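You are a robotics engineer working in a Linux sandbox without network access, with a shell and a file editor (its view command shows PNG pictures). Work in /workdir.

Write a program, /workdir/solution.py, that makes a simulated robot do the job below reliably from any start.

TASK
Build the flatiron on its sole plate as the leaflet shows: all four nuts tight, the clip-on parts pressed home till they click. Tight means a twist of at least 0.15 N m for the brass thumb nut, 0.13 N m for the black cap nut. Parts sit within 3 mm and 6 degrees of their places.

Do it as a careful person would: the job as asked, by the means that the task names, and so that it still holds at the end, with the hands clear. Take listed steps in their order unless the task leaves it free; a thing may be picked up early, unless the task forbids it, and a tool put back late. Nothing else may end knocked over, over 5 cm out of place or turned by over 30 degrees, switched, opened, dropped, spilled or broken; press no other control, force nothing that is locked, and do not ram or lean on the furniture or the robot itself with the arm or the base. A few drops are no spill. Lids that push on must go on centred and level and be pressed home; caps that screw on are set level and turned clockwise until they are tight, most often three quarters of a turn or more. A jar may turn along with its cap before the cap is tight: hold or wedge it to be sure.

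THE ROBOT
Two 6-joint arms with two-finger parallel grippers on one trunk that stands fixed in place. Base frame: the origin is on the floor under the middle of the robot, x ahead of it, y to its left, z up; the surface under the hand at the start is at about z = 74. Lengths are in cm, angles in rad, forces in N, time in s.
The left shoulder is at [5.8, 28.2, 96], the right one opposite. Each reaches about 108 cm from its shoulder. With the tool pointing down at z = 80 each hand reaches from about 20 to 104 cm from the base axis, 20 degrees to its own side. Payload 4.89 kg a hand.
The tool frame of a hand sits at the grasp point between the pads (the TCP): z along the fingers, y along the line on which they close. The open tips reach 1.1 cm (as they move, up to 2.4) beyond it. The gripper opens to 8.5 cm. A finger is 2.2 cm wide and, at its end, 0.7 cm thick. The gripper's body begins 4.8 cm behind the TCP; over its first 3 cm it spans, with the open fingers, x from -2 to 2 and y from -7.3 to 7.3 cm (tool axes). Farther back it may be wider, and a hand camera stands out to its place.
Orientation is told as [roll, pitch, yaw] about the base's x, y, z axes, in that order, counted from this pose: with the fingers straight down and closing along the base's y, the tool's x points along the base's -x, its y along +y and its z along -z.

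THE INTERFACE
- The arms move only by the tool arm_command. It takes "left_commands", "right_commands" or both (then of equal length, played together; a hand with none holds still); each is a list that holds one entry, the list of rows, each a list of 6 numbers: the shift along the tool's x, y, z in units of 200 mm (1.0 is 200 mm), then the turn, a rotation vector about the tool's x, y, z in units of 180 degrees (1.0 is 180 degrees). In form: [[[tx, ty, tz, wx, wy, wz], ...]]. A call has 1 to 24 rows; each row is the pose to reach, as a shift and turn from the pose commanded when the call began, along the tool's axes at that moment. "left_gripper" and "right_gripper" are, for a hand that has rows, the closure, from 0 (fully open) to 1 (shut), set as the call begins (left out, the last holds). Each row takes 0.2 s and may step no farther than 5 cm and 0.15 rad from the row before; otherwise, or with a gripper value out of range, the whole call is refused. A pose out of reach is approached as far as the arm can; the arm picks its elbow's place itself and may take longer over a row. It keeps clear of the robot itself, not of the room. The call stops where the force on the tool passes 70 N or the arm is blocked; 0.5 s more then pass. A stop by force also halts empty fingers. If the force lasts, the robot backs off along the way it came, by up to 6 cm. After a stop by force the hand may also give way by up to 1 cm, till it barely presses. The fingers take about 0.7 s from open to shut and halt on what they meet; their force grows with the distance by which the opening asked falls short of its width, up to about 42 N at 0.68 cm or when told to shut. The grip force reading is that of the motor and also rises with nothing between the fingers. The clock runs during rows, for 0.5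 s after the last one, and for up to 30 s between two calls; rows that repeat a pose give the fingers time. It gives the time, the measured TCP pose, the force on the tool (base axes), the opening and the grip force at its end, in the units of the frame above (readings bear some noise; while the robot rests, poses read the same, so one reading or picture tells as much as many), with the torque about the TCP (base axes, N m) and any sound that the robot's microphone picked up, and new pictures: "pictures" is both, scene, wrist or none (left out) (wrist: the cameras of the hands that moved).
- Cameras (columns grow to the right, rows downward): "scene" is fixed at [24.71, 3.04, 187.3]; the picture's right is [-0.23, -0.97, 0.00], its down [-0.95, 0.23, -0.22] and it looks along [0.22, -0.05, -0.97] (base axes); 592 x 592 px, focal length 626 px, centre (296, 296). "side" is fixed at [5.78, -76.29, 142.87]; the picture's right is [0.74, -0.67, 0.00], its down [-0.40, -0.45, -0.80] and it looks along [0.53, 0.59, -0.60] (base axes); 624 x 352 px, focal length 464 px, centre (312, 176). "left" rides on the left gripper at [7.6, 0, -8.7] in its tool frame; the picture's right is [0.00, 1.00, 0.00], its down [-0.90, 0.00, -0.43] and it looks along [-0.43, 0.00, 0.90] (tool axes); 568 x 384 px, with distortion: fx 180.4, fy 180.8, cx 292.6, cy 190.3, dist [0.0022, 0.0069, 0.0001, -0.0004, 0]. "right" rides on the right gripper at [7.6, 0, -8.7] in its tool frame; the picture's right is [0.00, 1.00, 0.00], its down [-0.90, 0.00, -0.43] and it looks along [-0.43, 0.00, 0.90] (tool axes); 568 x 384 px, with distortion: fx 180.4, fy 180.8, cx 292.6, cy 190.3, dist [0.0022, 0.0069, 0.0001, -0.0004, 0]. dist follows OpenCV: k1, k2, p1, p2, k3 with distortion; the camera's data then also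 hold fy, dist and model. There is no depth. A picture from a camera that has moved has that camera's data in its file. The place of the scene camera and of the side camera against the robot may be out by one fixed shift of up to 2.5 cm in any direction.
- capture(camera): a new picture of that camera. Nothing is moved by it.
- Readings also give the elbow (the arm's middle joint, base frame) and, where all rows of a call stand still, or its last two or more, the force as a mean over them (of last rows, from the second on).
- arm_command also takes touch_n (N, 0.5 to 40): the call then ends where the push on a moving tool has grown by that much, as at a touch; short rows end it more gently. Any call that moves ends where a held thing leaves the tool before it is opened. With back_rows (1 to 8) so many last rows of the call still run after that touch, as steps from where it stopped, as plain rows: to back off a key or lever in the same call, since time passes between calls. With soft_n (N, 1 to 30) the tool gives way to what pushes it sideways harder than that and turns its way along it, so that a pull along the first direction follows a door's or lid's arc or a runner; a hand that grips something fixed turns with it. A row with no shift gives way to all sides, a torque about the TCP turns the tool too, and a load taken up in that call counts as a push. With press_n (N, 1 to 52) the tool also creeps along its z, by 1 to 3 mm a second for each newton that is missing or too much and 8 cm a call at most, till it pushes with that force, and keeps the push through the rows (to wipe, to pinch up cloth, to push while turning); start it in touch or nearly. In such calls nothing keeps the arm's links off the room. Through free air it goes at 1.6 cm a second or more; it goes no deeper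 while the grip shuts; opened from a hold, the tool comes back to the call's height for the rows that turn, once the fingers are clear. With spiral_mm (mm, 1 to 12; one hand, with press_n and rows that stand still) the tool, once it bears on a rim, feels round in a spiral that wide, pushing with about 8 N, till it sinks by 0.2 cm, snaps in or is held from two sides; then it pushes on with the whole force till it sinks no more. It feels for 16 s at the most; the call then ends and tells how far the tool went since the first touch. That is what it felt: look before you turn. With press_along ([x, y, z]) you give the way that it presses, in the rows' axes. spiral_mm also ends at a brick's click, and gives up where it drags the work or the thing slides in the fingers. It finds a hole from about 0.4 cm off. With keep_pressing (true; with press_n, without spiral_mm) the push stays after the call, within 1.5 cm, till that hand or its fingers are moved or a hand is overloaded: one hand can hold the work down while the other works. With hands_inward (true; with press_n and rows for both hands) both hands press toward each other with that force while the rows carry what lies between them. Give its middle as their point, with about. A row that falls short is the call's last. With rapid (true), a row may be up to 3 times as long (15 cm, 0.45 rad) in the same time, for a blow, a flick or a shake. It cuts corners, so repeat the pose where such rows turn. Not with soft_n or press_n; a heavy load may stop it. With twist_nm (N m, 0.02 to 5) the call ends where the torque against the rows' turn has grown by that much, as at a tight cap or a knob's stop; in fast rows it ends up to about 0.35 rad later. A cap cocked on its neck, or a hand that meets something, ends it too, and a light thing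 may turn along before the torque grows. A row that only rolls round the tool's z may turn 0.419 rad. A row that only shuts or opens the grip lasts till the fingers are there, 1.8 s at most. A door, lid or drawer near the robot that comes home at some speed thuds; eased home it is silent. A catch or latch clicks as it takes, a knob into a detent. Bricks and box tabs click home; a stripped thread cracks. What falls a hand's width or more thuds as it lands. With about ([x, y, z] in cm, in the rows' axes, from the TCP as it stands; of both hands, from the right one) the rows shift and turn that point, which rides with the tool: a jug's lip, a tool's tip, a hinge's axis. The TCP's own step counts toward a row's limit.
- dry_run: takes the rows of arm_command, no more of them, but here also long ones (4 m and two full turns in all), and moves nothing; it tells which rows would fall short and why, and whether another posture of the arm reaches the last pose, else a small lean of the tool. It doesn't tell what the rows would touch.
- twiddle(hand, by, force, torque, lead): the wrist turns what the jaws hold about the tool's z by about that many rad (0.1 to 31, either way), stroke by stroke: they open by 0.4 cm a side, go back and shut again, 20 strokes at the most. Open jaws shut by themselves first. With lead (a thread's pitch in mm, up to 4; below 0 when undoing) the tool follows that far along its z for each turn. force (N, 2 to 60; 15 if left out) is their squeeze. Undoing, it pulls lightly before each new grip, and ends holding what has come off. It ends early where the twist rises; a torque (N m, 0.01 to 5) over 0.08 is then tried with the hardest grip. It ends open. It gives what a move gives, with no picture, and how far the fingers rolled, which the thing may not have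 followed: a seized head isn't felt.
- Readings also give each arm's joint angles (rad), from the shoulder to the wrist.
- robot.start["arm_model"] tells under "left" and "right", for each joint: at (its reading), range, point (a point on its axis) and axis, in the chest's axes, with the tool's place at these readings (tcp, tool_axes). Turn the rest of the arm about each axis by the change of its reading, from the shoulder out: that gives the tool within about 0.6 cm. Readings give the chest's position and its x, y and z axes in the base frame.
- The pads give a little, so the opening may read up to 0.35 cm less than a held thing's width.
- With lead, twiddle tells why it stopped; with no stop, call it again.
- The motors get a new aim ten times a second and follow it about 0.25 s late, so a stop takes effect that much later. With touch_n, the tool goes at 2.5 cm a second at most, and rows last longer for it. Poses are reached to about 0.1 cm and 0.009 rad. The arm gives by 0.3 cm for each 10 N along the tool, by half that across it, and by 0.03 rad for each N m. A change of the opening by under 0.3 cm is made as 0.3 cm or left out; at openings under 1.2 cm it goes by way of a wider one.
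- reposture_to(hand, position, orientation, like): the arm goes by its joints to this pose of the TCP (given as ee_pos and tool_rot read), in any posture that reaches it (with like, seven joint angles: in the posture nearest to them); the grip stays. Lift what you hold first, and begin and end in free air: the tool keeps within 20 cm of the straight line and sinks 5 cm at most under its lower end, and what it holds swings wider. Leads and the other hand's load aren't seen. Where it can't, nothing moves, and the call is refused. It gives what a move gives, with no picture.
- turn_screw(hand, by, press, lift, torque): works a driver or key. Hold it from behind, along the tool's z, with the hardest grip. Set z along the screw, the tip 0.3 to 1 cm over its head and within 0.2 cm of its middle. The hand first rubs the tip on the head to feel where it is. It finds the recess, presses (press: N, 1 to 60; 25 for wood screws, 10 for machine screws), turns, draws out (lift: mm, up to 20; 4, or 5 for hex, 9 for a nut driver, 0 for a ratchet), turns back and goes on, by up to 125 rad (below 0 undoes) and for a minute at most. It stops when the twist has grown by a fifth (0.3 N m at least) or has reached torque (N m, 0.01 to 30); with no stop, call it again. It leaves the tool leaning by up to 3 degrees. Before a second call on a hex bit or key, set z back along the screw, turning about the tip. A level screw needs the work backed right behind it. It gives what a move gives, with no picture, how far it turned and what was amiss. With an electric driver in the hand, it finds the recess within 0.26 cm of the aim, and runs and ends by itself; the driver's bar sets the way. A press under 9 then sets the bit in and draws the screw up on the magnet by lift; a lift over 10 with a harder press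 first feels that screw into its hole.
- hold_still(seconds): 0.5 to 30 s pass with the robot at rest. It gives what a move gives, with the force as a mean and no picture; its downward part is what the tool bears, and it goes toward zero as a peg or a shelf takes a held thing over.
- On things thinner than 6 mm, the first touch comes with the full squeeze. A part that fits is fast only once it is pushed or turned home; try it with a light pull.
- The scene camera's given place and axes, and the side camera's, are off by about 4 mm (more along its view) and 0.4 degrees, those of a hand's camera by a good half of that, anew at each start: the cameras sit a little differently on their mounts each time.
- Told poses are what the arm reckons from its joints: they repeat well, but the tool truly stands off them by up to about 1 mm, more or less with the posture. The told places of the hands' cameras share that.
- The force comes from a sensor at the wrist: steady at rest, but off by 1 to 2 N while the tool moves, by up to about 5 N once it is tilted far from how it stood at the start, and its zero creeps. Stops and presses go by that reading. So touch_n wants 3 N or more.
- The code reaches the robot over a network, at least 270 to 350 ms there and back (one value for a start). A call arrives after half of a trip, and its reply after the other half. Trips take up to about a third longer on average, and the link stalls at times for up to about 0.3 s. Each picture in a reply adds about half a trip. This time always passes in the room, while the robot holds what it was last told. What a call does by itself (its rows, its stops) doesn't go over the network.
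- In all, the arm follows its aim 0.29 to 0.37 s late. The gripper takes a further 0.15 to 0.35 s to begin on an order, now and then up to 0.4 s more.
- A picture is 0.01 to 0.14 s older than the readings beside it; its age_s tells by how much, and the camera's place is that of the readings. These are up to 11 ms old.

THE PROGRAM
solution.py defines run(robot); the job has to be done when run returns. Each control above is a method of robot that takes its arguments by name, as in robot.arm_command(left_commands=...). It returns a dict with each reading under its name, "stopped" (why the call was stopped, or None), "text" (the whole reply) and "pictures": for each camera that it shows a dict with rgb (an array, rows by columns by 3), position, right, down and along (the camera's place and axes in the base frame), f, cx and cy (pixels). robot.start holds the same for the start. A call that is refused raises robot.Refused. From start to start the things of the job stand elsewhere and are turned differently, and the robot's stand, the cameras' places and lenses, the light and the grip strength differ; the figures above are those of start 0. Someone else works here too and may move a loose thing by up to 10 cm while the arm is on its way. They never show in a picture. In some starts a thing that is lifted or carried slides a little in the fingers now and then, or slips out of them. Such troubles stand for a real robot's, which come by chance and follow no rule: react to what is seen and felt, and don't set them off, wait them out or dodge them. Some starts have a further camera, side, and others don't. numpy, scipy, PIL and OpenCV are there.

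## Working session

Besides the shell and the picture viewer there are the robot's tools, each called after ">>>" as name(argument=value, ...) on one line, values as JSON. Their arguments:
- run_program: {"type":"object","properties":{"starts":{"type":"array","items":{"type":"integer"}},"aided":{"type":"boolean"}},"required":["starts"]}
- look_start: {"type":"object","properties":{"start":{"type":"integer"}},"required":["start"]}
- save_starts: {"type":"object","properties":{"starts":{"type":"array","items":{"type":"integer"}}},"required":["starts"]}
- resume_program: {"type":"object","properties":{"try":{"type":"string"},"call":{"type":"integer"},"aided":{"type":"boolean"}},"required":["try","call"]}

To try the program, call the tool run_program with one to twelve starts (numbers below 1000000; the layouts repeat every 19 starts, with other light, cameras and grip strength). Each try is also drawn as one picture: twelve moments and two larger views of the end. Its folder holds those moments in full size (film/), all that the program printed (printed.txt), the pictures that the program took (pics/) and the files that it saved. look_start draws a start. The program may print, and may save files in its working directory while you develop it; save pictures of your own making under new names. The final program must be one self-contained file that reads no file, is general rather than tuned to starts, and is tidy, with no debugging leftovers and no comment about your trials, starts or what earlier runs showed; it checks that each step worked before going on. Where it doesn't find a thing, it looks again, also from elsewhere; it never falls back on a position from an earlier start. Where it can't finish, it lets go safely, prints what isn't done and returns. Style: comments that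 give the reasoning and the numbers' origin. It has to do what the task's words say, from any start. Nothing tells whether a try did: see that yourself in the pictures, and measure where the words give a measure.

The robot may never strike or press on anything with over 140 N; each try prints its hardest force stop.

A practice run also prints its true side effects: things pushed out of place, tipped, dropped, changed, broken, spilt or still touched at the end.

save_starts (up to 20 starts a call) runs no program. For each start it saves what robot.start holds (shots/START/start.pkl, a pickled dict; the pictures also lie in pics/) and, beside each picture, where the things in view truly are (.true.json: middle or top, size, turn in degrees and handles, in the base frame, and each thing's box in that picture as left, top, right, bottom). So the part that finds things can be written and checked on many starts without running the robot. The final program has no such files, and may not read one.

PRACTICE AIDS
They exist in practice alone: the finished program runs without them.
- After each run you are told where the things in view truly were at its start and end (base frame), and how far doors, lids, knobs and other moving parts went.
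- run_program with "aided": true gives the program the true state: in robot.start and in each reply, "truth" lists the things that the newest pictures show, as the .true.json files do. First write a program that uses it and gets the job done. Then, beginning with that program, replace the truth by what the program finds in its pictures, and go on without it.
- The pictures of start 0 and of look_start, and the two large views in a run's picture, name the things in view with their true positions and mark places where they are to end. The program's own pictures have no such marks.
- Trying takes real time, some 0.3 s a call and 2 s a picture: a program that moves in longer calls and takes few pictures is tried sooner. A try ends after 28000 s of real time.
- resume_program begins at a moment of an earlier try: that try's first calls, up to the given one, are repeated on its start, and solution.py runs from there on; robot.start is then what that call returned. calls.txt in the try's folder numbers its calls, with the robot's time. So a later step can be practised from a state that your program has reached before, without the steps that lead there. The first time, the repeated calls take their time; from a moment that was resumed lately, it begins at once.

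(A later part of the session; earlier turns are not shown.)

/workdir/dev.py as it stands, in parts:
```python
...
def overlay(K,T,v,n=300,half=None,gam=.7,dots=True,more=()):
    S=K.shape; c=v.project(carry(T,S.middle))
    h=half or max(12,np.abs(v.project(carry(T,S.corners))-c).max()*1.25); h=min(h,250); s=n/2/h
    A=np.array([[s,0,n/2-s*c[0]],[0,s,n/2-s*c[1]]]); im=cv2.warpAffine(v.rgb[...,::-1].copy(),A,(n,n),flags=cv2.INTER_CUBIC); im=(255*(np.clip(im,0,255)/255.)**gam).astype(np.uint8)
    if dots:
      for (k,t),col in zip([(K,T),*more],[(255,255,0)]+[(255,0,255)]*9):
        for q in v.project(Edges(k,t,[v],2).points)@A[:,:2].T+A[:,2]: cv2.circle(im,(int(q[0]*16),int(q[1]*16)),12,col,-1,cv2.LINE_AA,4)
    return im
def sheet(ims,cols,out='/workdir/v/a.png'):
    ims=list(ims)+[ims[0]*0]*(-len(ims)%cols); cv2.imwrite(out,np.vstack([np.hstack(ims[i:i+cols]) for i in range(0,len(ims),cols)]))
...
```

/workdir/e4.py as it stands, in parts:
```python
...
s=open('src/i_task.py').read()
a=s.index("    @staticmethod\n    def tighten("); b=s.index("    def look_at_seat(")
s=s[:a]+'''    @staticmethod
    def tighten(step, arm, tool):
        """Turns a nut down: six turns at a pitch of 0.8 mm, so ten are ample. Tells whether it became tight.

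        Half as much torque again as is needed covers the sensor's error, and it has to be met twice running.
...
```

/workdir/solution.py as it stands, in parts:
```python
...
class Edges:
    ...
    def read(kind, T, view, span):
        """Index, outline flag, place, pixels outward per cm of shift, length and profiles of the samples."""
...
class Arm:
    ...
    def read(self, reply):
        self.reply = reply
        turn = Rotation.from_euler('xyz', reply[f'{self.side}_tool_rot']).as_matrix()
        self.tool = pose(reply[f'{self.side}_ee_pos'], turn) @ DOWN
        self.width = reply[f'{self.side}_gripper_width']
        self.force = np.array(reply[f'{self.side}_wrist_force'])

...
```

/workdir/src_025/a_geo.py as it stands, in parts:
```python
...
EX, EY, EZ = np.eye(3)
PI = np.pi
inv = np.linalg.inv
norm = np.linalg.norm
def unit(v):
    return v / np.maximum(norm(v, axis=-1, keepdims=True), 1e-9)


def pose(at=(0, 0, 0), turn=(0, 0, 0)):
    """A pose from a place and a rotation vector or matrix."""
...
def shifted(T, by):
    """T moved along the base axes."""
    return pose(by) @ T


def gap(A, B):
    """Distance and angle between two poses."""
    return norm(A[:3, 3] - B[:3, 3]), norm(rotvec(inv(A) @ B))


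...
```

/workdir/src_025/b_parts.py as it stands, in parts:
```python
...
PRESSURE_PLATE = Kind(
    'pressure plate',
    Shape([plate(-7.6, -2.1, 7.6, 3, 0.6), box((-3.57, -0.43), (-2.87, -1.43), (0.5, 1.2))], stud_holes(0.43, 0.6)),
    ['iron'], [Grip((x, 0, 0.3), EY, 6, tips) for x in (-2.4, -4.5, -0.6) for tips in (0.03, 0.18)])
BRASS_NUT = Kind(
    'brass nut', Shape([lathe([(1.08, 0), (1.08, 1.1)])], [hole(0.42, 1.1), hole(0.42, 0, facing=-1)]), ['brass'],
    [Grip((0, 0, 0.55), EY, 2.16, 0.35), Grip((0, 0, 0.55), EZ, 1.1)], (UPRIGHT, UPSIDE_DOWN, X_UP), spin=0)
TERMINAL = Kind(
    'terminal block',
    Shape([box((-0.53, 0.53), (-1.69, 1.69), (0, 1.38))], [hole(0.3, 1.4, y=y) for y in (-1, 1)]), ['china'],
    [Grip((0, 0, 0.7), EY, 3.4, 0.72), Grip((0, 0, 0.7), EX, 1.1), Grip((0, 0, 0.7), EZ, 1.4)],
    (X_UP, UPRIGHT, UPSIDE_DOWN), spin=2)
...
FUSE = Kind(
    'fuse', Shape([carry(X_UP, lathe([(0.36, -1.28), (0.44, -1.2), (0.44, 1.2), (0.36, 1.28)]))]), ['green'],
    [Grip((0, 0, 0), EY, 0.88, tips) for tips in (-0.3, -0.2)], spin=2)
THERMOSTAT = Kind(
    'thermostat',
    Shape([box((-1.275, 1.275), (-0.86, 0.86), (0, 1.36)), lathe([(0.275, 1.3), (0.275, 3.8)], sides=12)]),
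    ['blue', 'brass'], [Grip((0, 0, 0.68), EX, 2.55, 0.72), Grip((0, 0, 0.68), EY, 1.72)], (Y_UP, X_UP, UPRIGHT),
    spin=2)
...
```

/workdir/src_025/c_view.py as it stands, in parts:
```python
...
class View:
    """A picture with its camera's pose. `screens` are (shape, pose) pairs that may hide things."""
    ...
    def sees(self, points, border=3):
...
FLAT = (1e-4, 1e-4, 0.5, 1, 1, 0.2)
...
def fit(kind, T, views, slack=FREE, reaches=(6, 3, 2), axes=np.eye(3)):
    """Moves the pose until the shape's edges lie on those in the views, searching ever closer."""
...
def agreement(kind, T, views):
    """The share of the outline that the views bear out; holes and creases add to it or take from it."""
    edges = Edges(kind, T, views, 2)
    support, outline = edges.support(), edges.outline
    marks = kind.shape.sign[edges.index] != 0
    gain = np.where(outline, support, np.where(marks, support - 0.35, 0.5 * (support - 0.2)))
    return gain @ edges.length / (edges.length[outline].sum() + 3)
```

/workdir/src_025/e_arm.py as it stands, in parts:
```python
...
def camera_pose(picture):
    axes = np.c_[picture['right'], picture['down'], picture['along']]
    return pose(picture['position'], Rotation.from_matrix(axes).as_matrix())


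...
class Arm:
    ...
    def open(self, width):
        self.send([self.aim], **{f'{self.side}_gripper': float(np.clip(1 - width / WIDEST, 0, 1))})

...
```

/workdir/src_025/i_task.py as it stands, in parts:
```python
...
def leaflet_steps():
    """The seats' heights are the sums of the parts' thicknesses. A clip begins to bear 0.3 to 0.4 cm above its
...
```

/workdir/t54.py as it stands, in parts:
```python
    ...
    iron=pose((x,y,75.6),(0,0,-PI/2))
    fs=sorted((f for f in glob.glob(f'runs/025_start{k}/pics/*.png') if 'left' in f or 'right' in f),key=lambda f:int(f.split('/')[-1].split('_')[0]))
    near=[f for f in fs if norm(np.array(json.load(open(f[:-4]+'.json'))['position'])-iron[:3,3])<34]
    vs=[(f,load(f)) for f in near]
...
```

View /workdir/v/a.png

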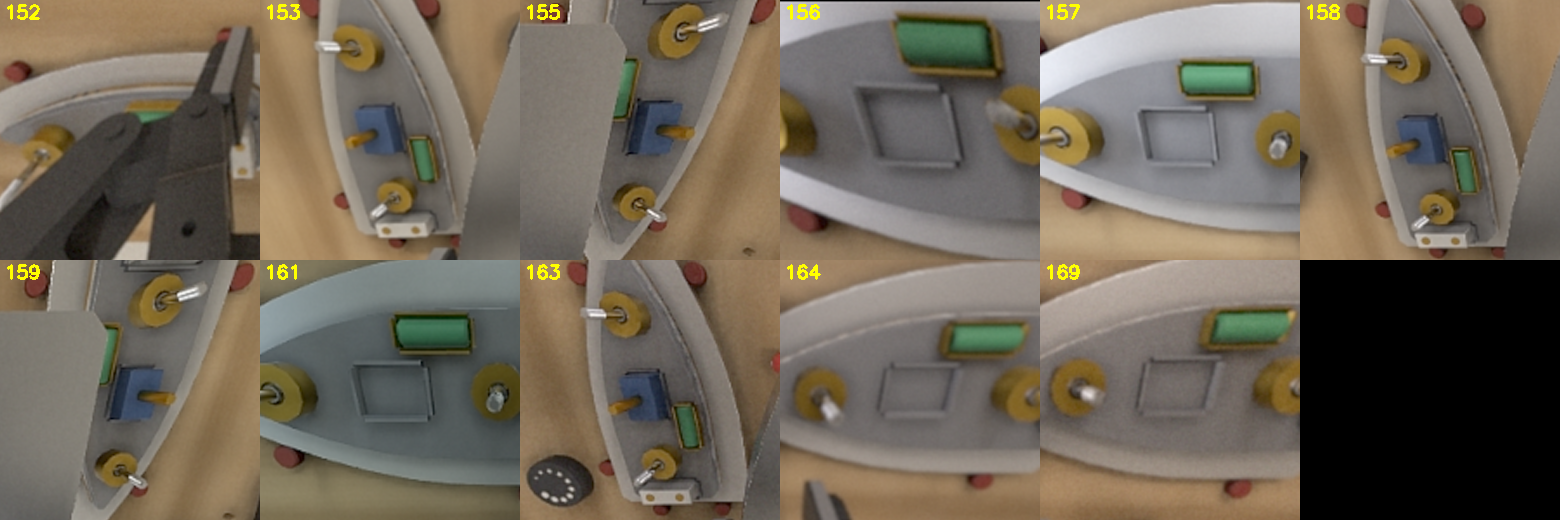

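View /workdir/v/b.png

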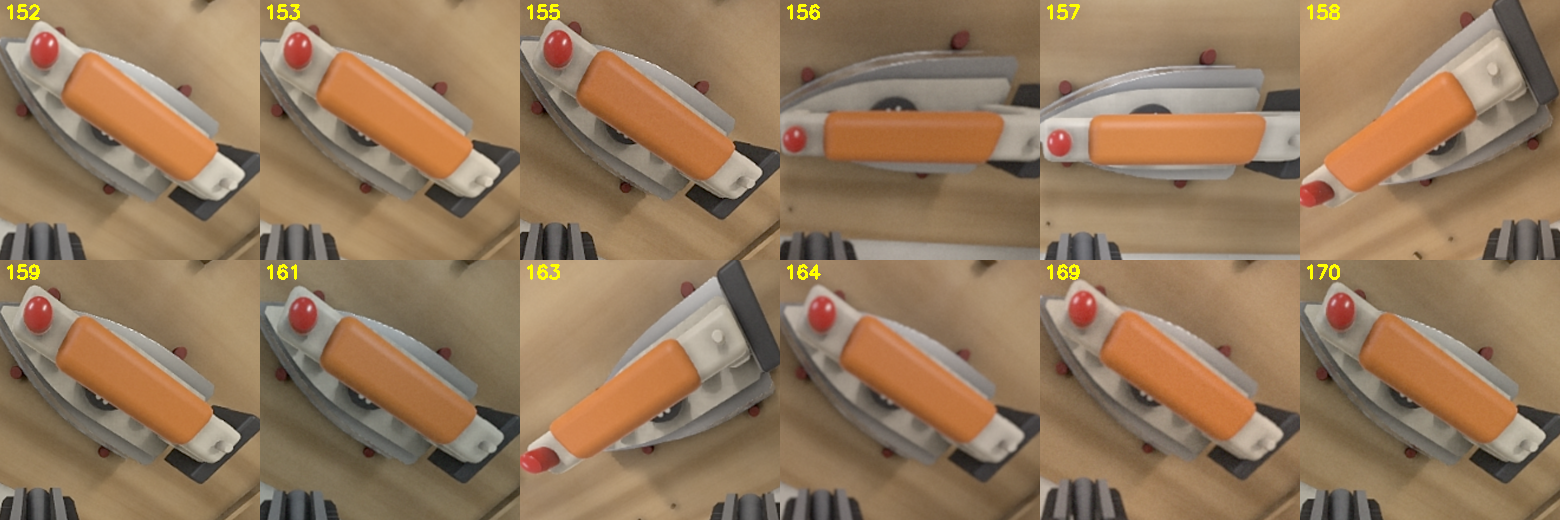

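```bash
cd /workdir; cat > t55.py <<'EOF'
from dev import *
IRON={152:(57.6,-2.9),153:(57.6,-2.6),155:(72.7,-12.7),156:(67.6,-12.7),157:(62.6,-3.0),158:(67.6,-3.0),159:(67.7,-7.6),161:(62.6,7.0),163:(52.6,2.2),164:(52.6,2.2),169:(67.6,-2.7),170:(62.6,-7.9)}
NOTRUTH={155,158,164,169,170}
SEAT={s.kind:s.seat for s in leaflet_steps()}
def load(f):
    d=json.load(open(f[:-4]+'.json')); d['rgb']=cv2.imread(f)[...,::-1]; return View(d,camera_pose(d))
A=[]
for k,(x,y) in IRON.items():
    iron=pose((x,y,75.6),(0,0,-PI/2))
    fs=sorted((f for f in glob.glob(f'runs/025_start{k}/pics/*.png') if 'left' in f or 'right' in f),key=lambda f:int(f.split('/')[-1].split('_')[0]))
    near=[f for f in fs if norm(np.array(json.load(open(f[:-4]+'.json'))['position'])-iron[:3,3])<34]
    hits={FUSE:[],TERMINAL:[]}; shown=None
    # per picture: shift the camera so that the thermostat lies on its true place, then find the part's height
    for f in near:
        v=load(f); S=iron@SEAT[THERMOSTAT]
        if not v.sees(S[None,:3,3],20)[0]: continue
        R=fit(THERMOSTAT,S,[v],(1e-4,1e-4,.01,1,1,1e-3),(8,5,3,2))
        if agreement(THERMOSTAT,R,[v])<.5 or gap(R,S)[0]>.7: continue
        v.camera=shifted(v.camera,(S-R)[:3,3])
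        for kind in hits:
            T=fit(kind,iron@SEAT[kind],[v],(1e-4,1e-4,.1,1,1,1e-3),(4,3,2))
            if agreement(kind,T,[v])>.45: hits[kind].append(v)
        if v in hits[FUSE] and (v in hits[TERMINAL] or shown is None): shown=v
    out=[]
    for kind,vs in hits.items():
        if not vs: out.append(f'| {kind.name}: no view'); continue
        S=iron@SEAT[kind]; vs=vs[-5:]
        T=max((fit(kind,shifted(S,h*EZ),vs,FLAT,(5,3,2)) for h in (0,.4)),key=lambda T:agreement(kind,T,vs))
        out.append(f'| {kind.name} views {len(vs)} score {agreement(kind,T,vs):.2f} off mm {np.round(10*(inv(S)@T)[:3,3],1)} turn {np.degrees(gap(S,T)[1]):.0f}')
    print(k,'NO TRUTH' if k in NOTRUTH else 'truth ok',*out,flush=True)
    if k in NOTRUTH and shown:
        im=overlay(PRESSURE_PLATE,iron@SEAT[PRESSURE_PLATE]@pose((-2.5,0,0)),shown,300,70,dots=False); cv2.putText(im,str(k),(4,18),0,.6,(0,255,255),2); A.append(im)
sheet(A,5,'v/a.png')
EOF
timeout 560 python t55.py; sed -n '1,3p;440,446p' runs/025_start152/calls.txt | cut -c1-200; grep -h -E "PLACED (terminal|fuse|thermostat|dial|handle|lamp|heel|cord)" runs/024_*/log.txt | cut -c1-120
```

```text
152 truth ok | fuse: no view | terminal block: no view
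153 truth ok | fuse views 1 score 0.88 off mm [-0.1  0.3 -0.7] turn 1 | terminal block views 2 score 0.64 off mm [-1.1 -0.4 -0.3] turn 1
155 NO TRUTH | fuse views 1 score 0.51 off mm [-0.1 -1.7  4.1] turn 0 | terminal block views 1 score 0.87 off mm [-1.1  1.2 -0.7] turn 1
156 truth ok | fuse views 1 score 0.81 off mm [-0.9  0.6 -0.6] turn 0 | terminal block views 1 score 0.64 off mm [ 1.  -1.9  3.9] turn 0
157 truth ok | fuse views 1 score 0.52 off mm [0.6 1.9 4.5] turn 0 | terminal block views 1 score 0.83 off mm [-1.2  0.5 -0.3] turn 0
158 NO TRUTH | fuse views 1 score 0.85 off mm [-0.9  0.5 -0.5] turn 0 | terminal block views 2 score 0.66 off mm [-1.2  0.7  0.2] turn 1
159 truth ok | fuse views 2 score 0.49 off mm [ 0.8  0.6 -0. ] turn 0 | terminal block views 2 score 0.58 off mm [ 0.1  0.9 -0.5] turn 0
161 truth ok | fuse: no view | terminal block views 1 score 0.83 off mm [-1.5  1.   0.2] turn 1
163 truth ok | fuse views 1 score 0.77 off mm [-0.2  0.5 -0.6] turn 1 | terminal block views 2 score 0.67 off mm [-0.8 -0.2 -0.2] turn 0
164 NO TRUTH | fuse: no view | terminal block: no view
169 NO TRUTH | fuse: no view | terminal block views 1 score 0.76 off mm [-0.3  0.7 -1.4] turn 0
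170 NO TRUTH | fuse: no view | terminal block views 1 score 0.85 off mm [-1.8  0.2  1.3] turn 0
1 1.1 s arm_command
2 2.4 s arm_command
3 4.7 s arm_command
440 1233.5 s arm_command
441 1235.0 s arm_command
442 1236.2 s arm_command
443 1237.4 s arm_command
444 1239.3 s arm_command
445 1241.8 s arm_command
446 1243.0 s arm_command
[448 1272s] PLACED fuse 0.259 0.259 [0.012 0.03  0.   ] 0.014 other [0.011 0.029 0.008]
```

```bash
cd /workdir; cat > t56.py <<'EOF'
from dev import *
NUT={152:(57.6,1.6),153:(57.6,1.7),155:(72.6,-8.2),156:(67.6,-8.3),157:(62.5,1.5),158:(67.5,1.5),159:(67.6,-3.3),161:(62.6,11.5),163:(52.5,6.5),164:(52.6,6.6),169:(67.6,1.6),170:(62.6,-3.4)}
NOTRUTH={155,158,164,169,170}
SEAT={s.kind:s.seat for s in leaflet_steps()}
def load(f):
    d=json.load(open(f[:-4]+'.json')); d['rgb']=cv2.imread(f)[...,::-1]; return View(d,camera_pose(d))
A=[]
for k,(x,y) in NUT.items():
    iron=pose((x,y-4.4,75.6),(0,0,-PI/2)); N=iron@SEAT[BRASS_NUT]
    fs=sorted((f for f in glob.glob(f'runs/025_start{k}/pics/*.png') if 'left' in f or 'right' in f),key=lambda f:int(f.split('/')[-1].split('_')[0]))
    hits={FUSE:[],TERMINAL:[]}
    for f in fs:
        if norm(np.array(json.load(open(f[:-4]+'.json'))['position'])-iron[:3,3])>34: continue
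        v=load(f)
        if not v.sees(N[None,:3,3],15)[0]: continue
        R=fit(BRASS_NUT,N,[v],(1e-4,1e-4,1e-4,1,1,1e-3),(8,5,3,2))
        if agreement(BRASS_NUT,R,[v])<.45 or gap(R,N)[0]>.7: continue
        v.camera=shifted(v.camera,(N-R)[:3,3]); v.name=f.split('/')[-1]
        for kind in hits:
            T=fit(kind,iron@SEAT[kind],[v],(1e-4,1e-4,.1,1,1,1e-3),(4,3,2))
            if agreement(kind,T,[v])>.45: hits[kind].append(v)
    out=[]
    for kind,vs in hits.items():
        S=iron@SEAT[kind]; vs=vs[-4:]
        spread=max((np.degrees(np.arccos(min(1,unit(a.eye-S[:3,3])@unit(b.eye-S[:3,3])))) for a in vs for b in vs),default=0)
        if spread<20: out.append(f'| {kind.name}: no two views'); continue
        T=max((fit(kind,shifted(S,h*EZ),vs,FLAT,(5,3,2)) for h in (0,.4)),key=lambda T:agreement(kind,T,vs))
        out.append(f'| {kind.name} {len(vs)} views {spread:.0f} deg apart, score {agreement(kind,T,vs):.2f} off mm {np.round(10*(inv(S)@T)[:3,3],1)}')
    print(k,'NO TRUTH' if k in NOTRUTH else 'truth ok',*out,flush=True)
    if k in NOTRUTH and hits[FUSE]:
        v=min(hits[FUSE],key=lambda v:norm(v.eye-N[:3,3])-5*(v in hits[TERMINAL]))
        im=overlay(BRASS_NUT,N,v,300,70,dots=False); cv2.putText(im,str(k),(4,18),0,.6,(0,255,255),2); A.append(im)
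sheet(A,5,'v/a.png')
EOF
timeout 560 python t56.py
```

```text
152 truth ok | fuse: no two views | terminal block 4 views 61 deg apart, score 0.74 off mm [-0.9 -1.1  1.5]
153 truth ok | fuse 4 views 49 deg apart, score 0.61 off mm [ 0.5 -0.7  0.9] | terminal block 4 views 53 deg apart, score 0.80 off mm [-1.5 -0.5 -0.1]
155 NO TRUTH | fuse 4 views 53 deg apart, score 0.60 off mm [ 0.4 -0.4  0.6] | terminal block 4 views 56 deg apart, score 0.74 off mm [0.2 0.1 0.3]
156 truth ok | fuse 4 views 60 deg apart, score 0.55 off mm [-0.6  0.   0.3] | terminal block 4 views 52 deg apart, score 0.73 off mm [-0.8  0.4  0.3]
157 truth ok | fuse 3 views 48 deg apart, score 0.59 off mm [-0.1  0.3 -1.1] | terminal block 4 views 33 deg apart, score 0.69 off mm [ 0.5 -0.  -0.2]
158 NO TRUTH | fuse 4 views 50 deg apart, score 0.66 off mm [ 0.5 -0.1  0.4] | terminal block 4 views 54 deg apart, score 0.82 off mm [-0.2  0.6  0.3]
159 truth ok | fuse 4 views 59 deg apart, score 0.63 off mm [-0.   0.3 -0.2] | terminal block 4 views 57 deg apart, score 0.75 off mm [-0.4  0.7 -0.4]
161 truth ok | fuse 4 views 80 deg apart, score 0.65 off mm [-0.   0.2  0.2] | terminal block 4 views 40 deg apart, score 0.63 off mm [ 0.   0.6 -0.5]
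163 truth ok | fuse 4 views 50 deg apart, score 0.62 off mm [ 0.1 -0.2  0.3] | terminal block 4 views 54 deg apart, score 0.85 off mm [-1.1 -0.3  0.3]
164 NO TRUTH | fuse 4 views 49 deg apart, score 0.57 off mm [ 0.2 -0.9  0.4] | terminal block 4 views 40 deg apart, score 0.57 off mm [-0.6 -0.5  0.2]
169 NO TRUTH | fuse 4 views 54 deg apart, score 0.59 off mm [-0.1  0.3  0.1] | terminal block 4 views 40 deg apart, score 0.73 off mm [-0.6  0.1  0.1]
170 NO TRUTH | fuse 2 views 33 deg apart, score 0.57 off mm [ 1.3 -1.4  1.6] | terminal block 4 views 41 deg apart, score 0.79 off mm [-0.1 -0.5  1.6]
```

View /workdir/v/a.png

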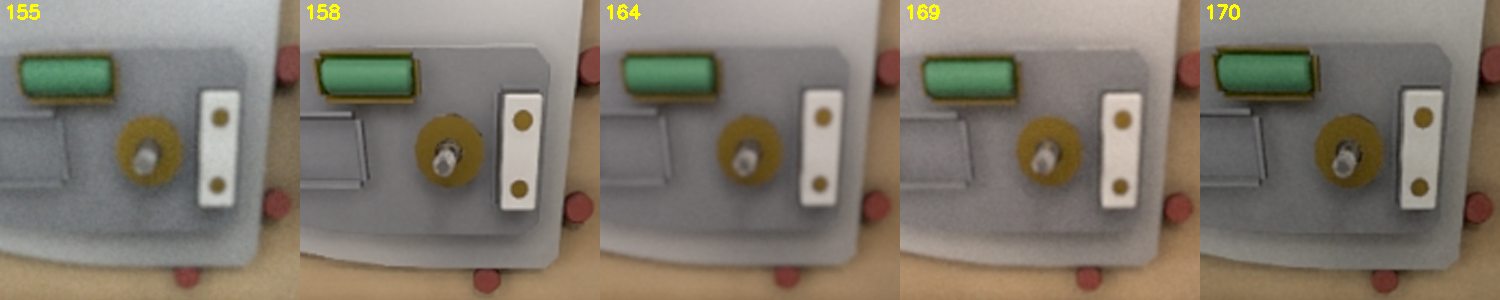

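```bash
cd /workdir; for d in runs/025_start*; do cmp solution.py $d/solution.py || echo DIFF $d; done; echo same-check-done; grep -n -i -E "\b(trial|tries|debug|todo|run 0|start [0-9]|truth|aided|earlier run|pickle|workdir)\b" solution.py; grep -n -E "^import|^from|print\(" solution.py; python - <<'EOF'
import ast,re,collections
s=open('/workdir/solution.py').read(); t=ast.parse(s)
words=collections.Counter(re.findall(r'[A-Za-z_]\w*',s))
names=[n.name for n in ast.walk(t) if isinstance(n,(ast.FunctionDef,ast.ClassDef))]+[x.id for n in t.body if isinstance(n,ast.Assign) for y in n.targets for x in ast.walk(y) if isinstance(x,ast.Name)]
print('unused:',[n for n in names if words[n]<2 and not n.startswith('__')])
EOF
tail -22 solution.py; cat runs/025_start*/printed.txt | sed 's/; starting.*//' | sort | uniq -c | sort -rn
```

```text
same-check-done
169:        """Distance from the surface, below 0 inside (a little short of the truth off the edges)."""
570:    """Tries a grid of shifts and small turns and gives the pose under which most edges are met, and their share."""
837:    With an earlier guess to be checked, the search is thorough: it also tries other tilts and heights.
8:import contextlib
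9:import copy
10:import functools
11:import itertools
13:import cv2
14:import numpy as np
15:from scipy.spatial import ConvexHull
16:from scipy.spatial.transform import Rotation
2038:                print(f'{trouble}; lining up again')
2222:                    print(f'{trouble}; starting over with the {step.kind.name}')
2234:                print(trouble)
2236:        print('not fitted: ' + ', '.join(undone) if undone else 'the flatiron is built')
unused: []
                    if not step.done:
                        self.do(step)
                except Trouble as trouble:
                    print(f'{trouble}; starting over with the {step.kind.name}')
                    unsure = True
            if not step.done:
                break
        self.finish()

    def finish(self):
        for _ in range(3):
            try:
                tidy_up(self.bench)
                break
            except Trouble as trouble:
                print(trouble)
        undone = [step.kind.name for step in self.steps if not step.done]
        print('not fitted: ' + ', '.join(undone) if undone else 'the flatiron is built')


def run(robot):
    Job(robot).run()
     12 the flatiron is built
      4 the deck slipped out of the fingers
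      3 the brass nut slipped out of the fingers
      2 the fingers missed the fuse
      1 the thermostat is not where it was
      1 the terminal block is not where it was
      1 the fuse slipped out of the fingers
      1 the dial has moved
      1 the cap nut is not where it was
```

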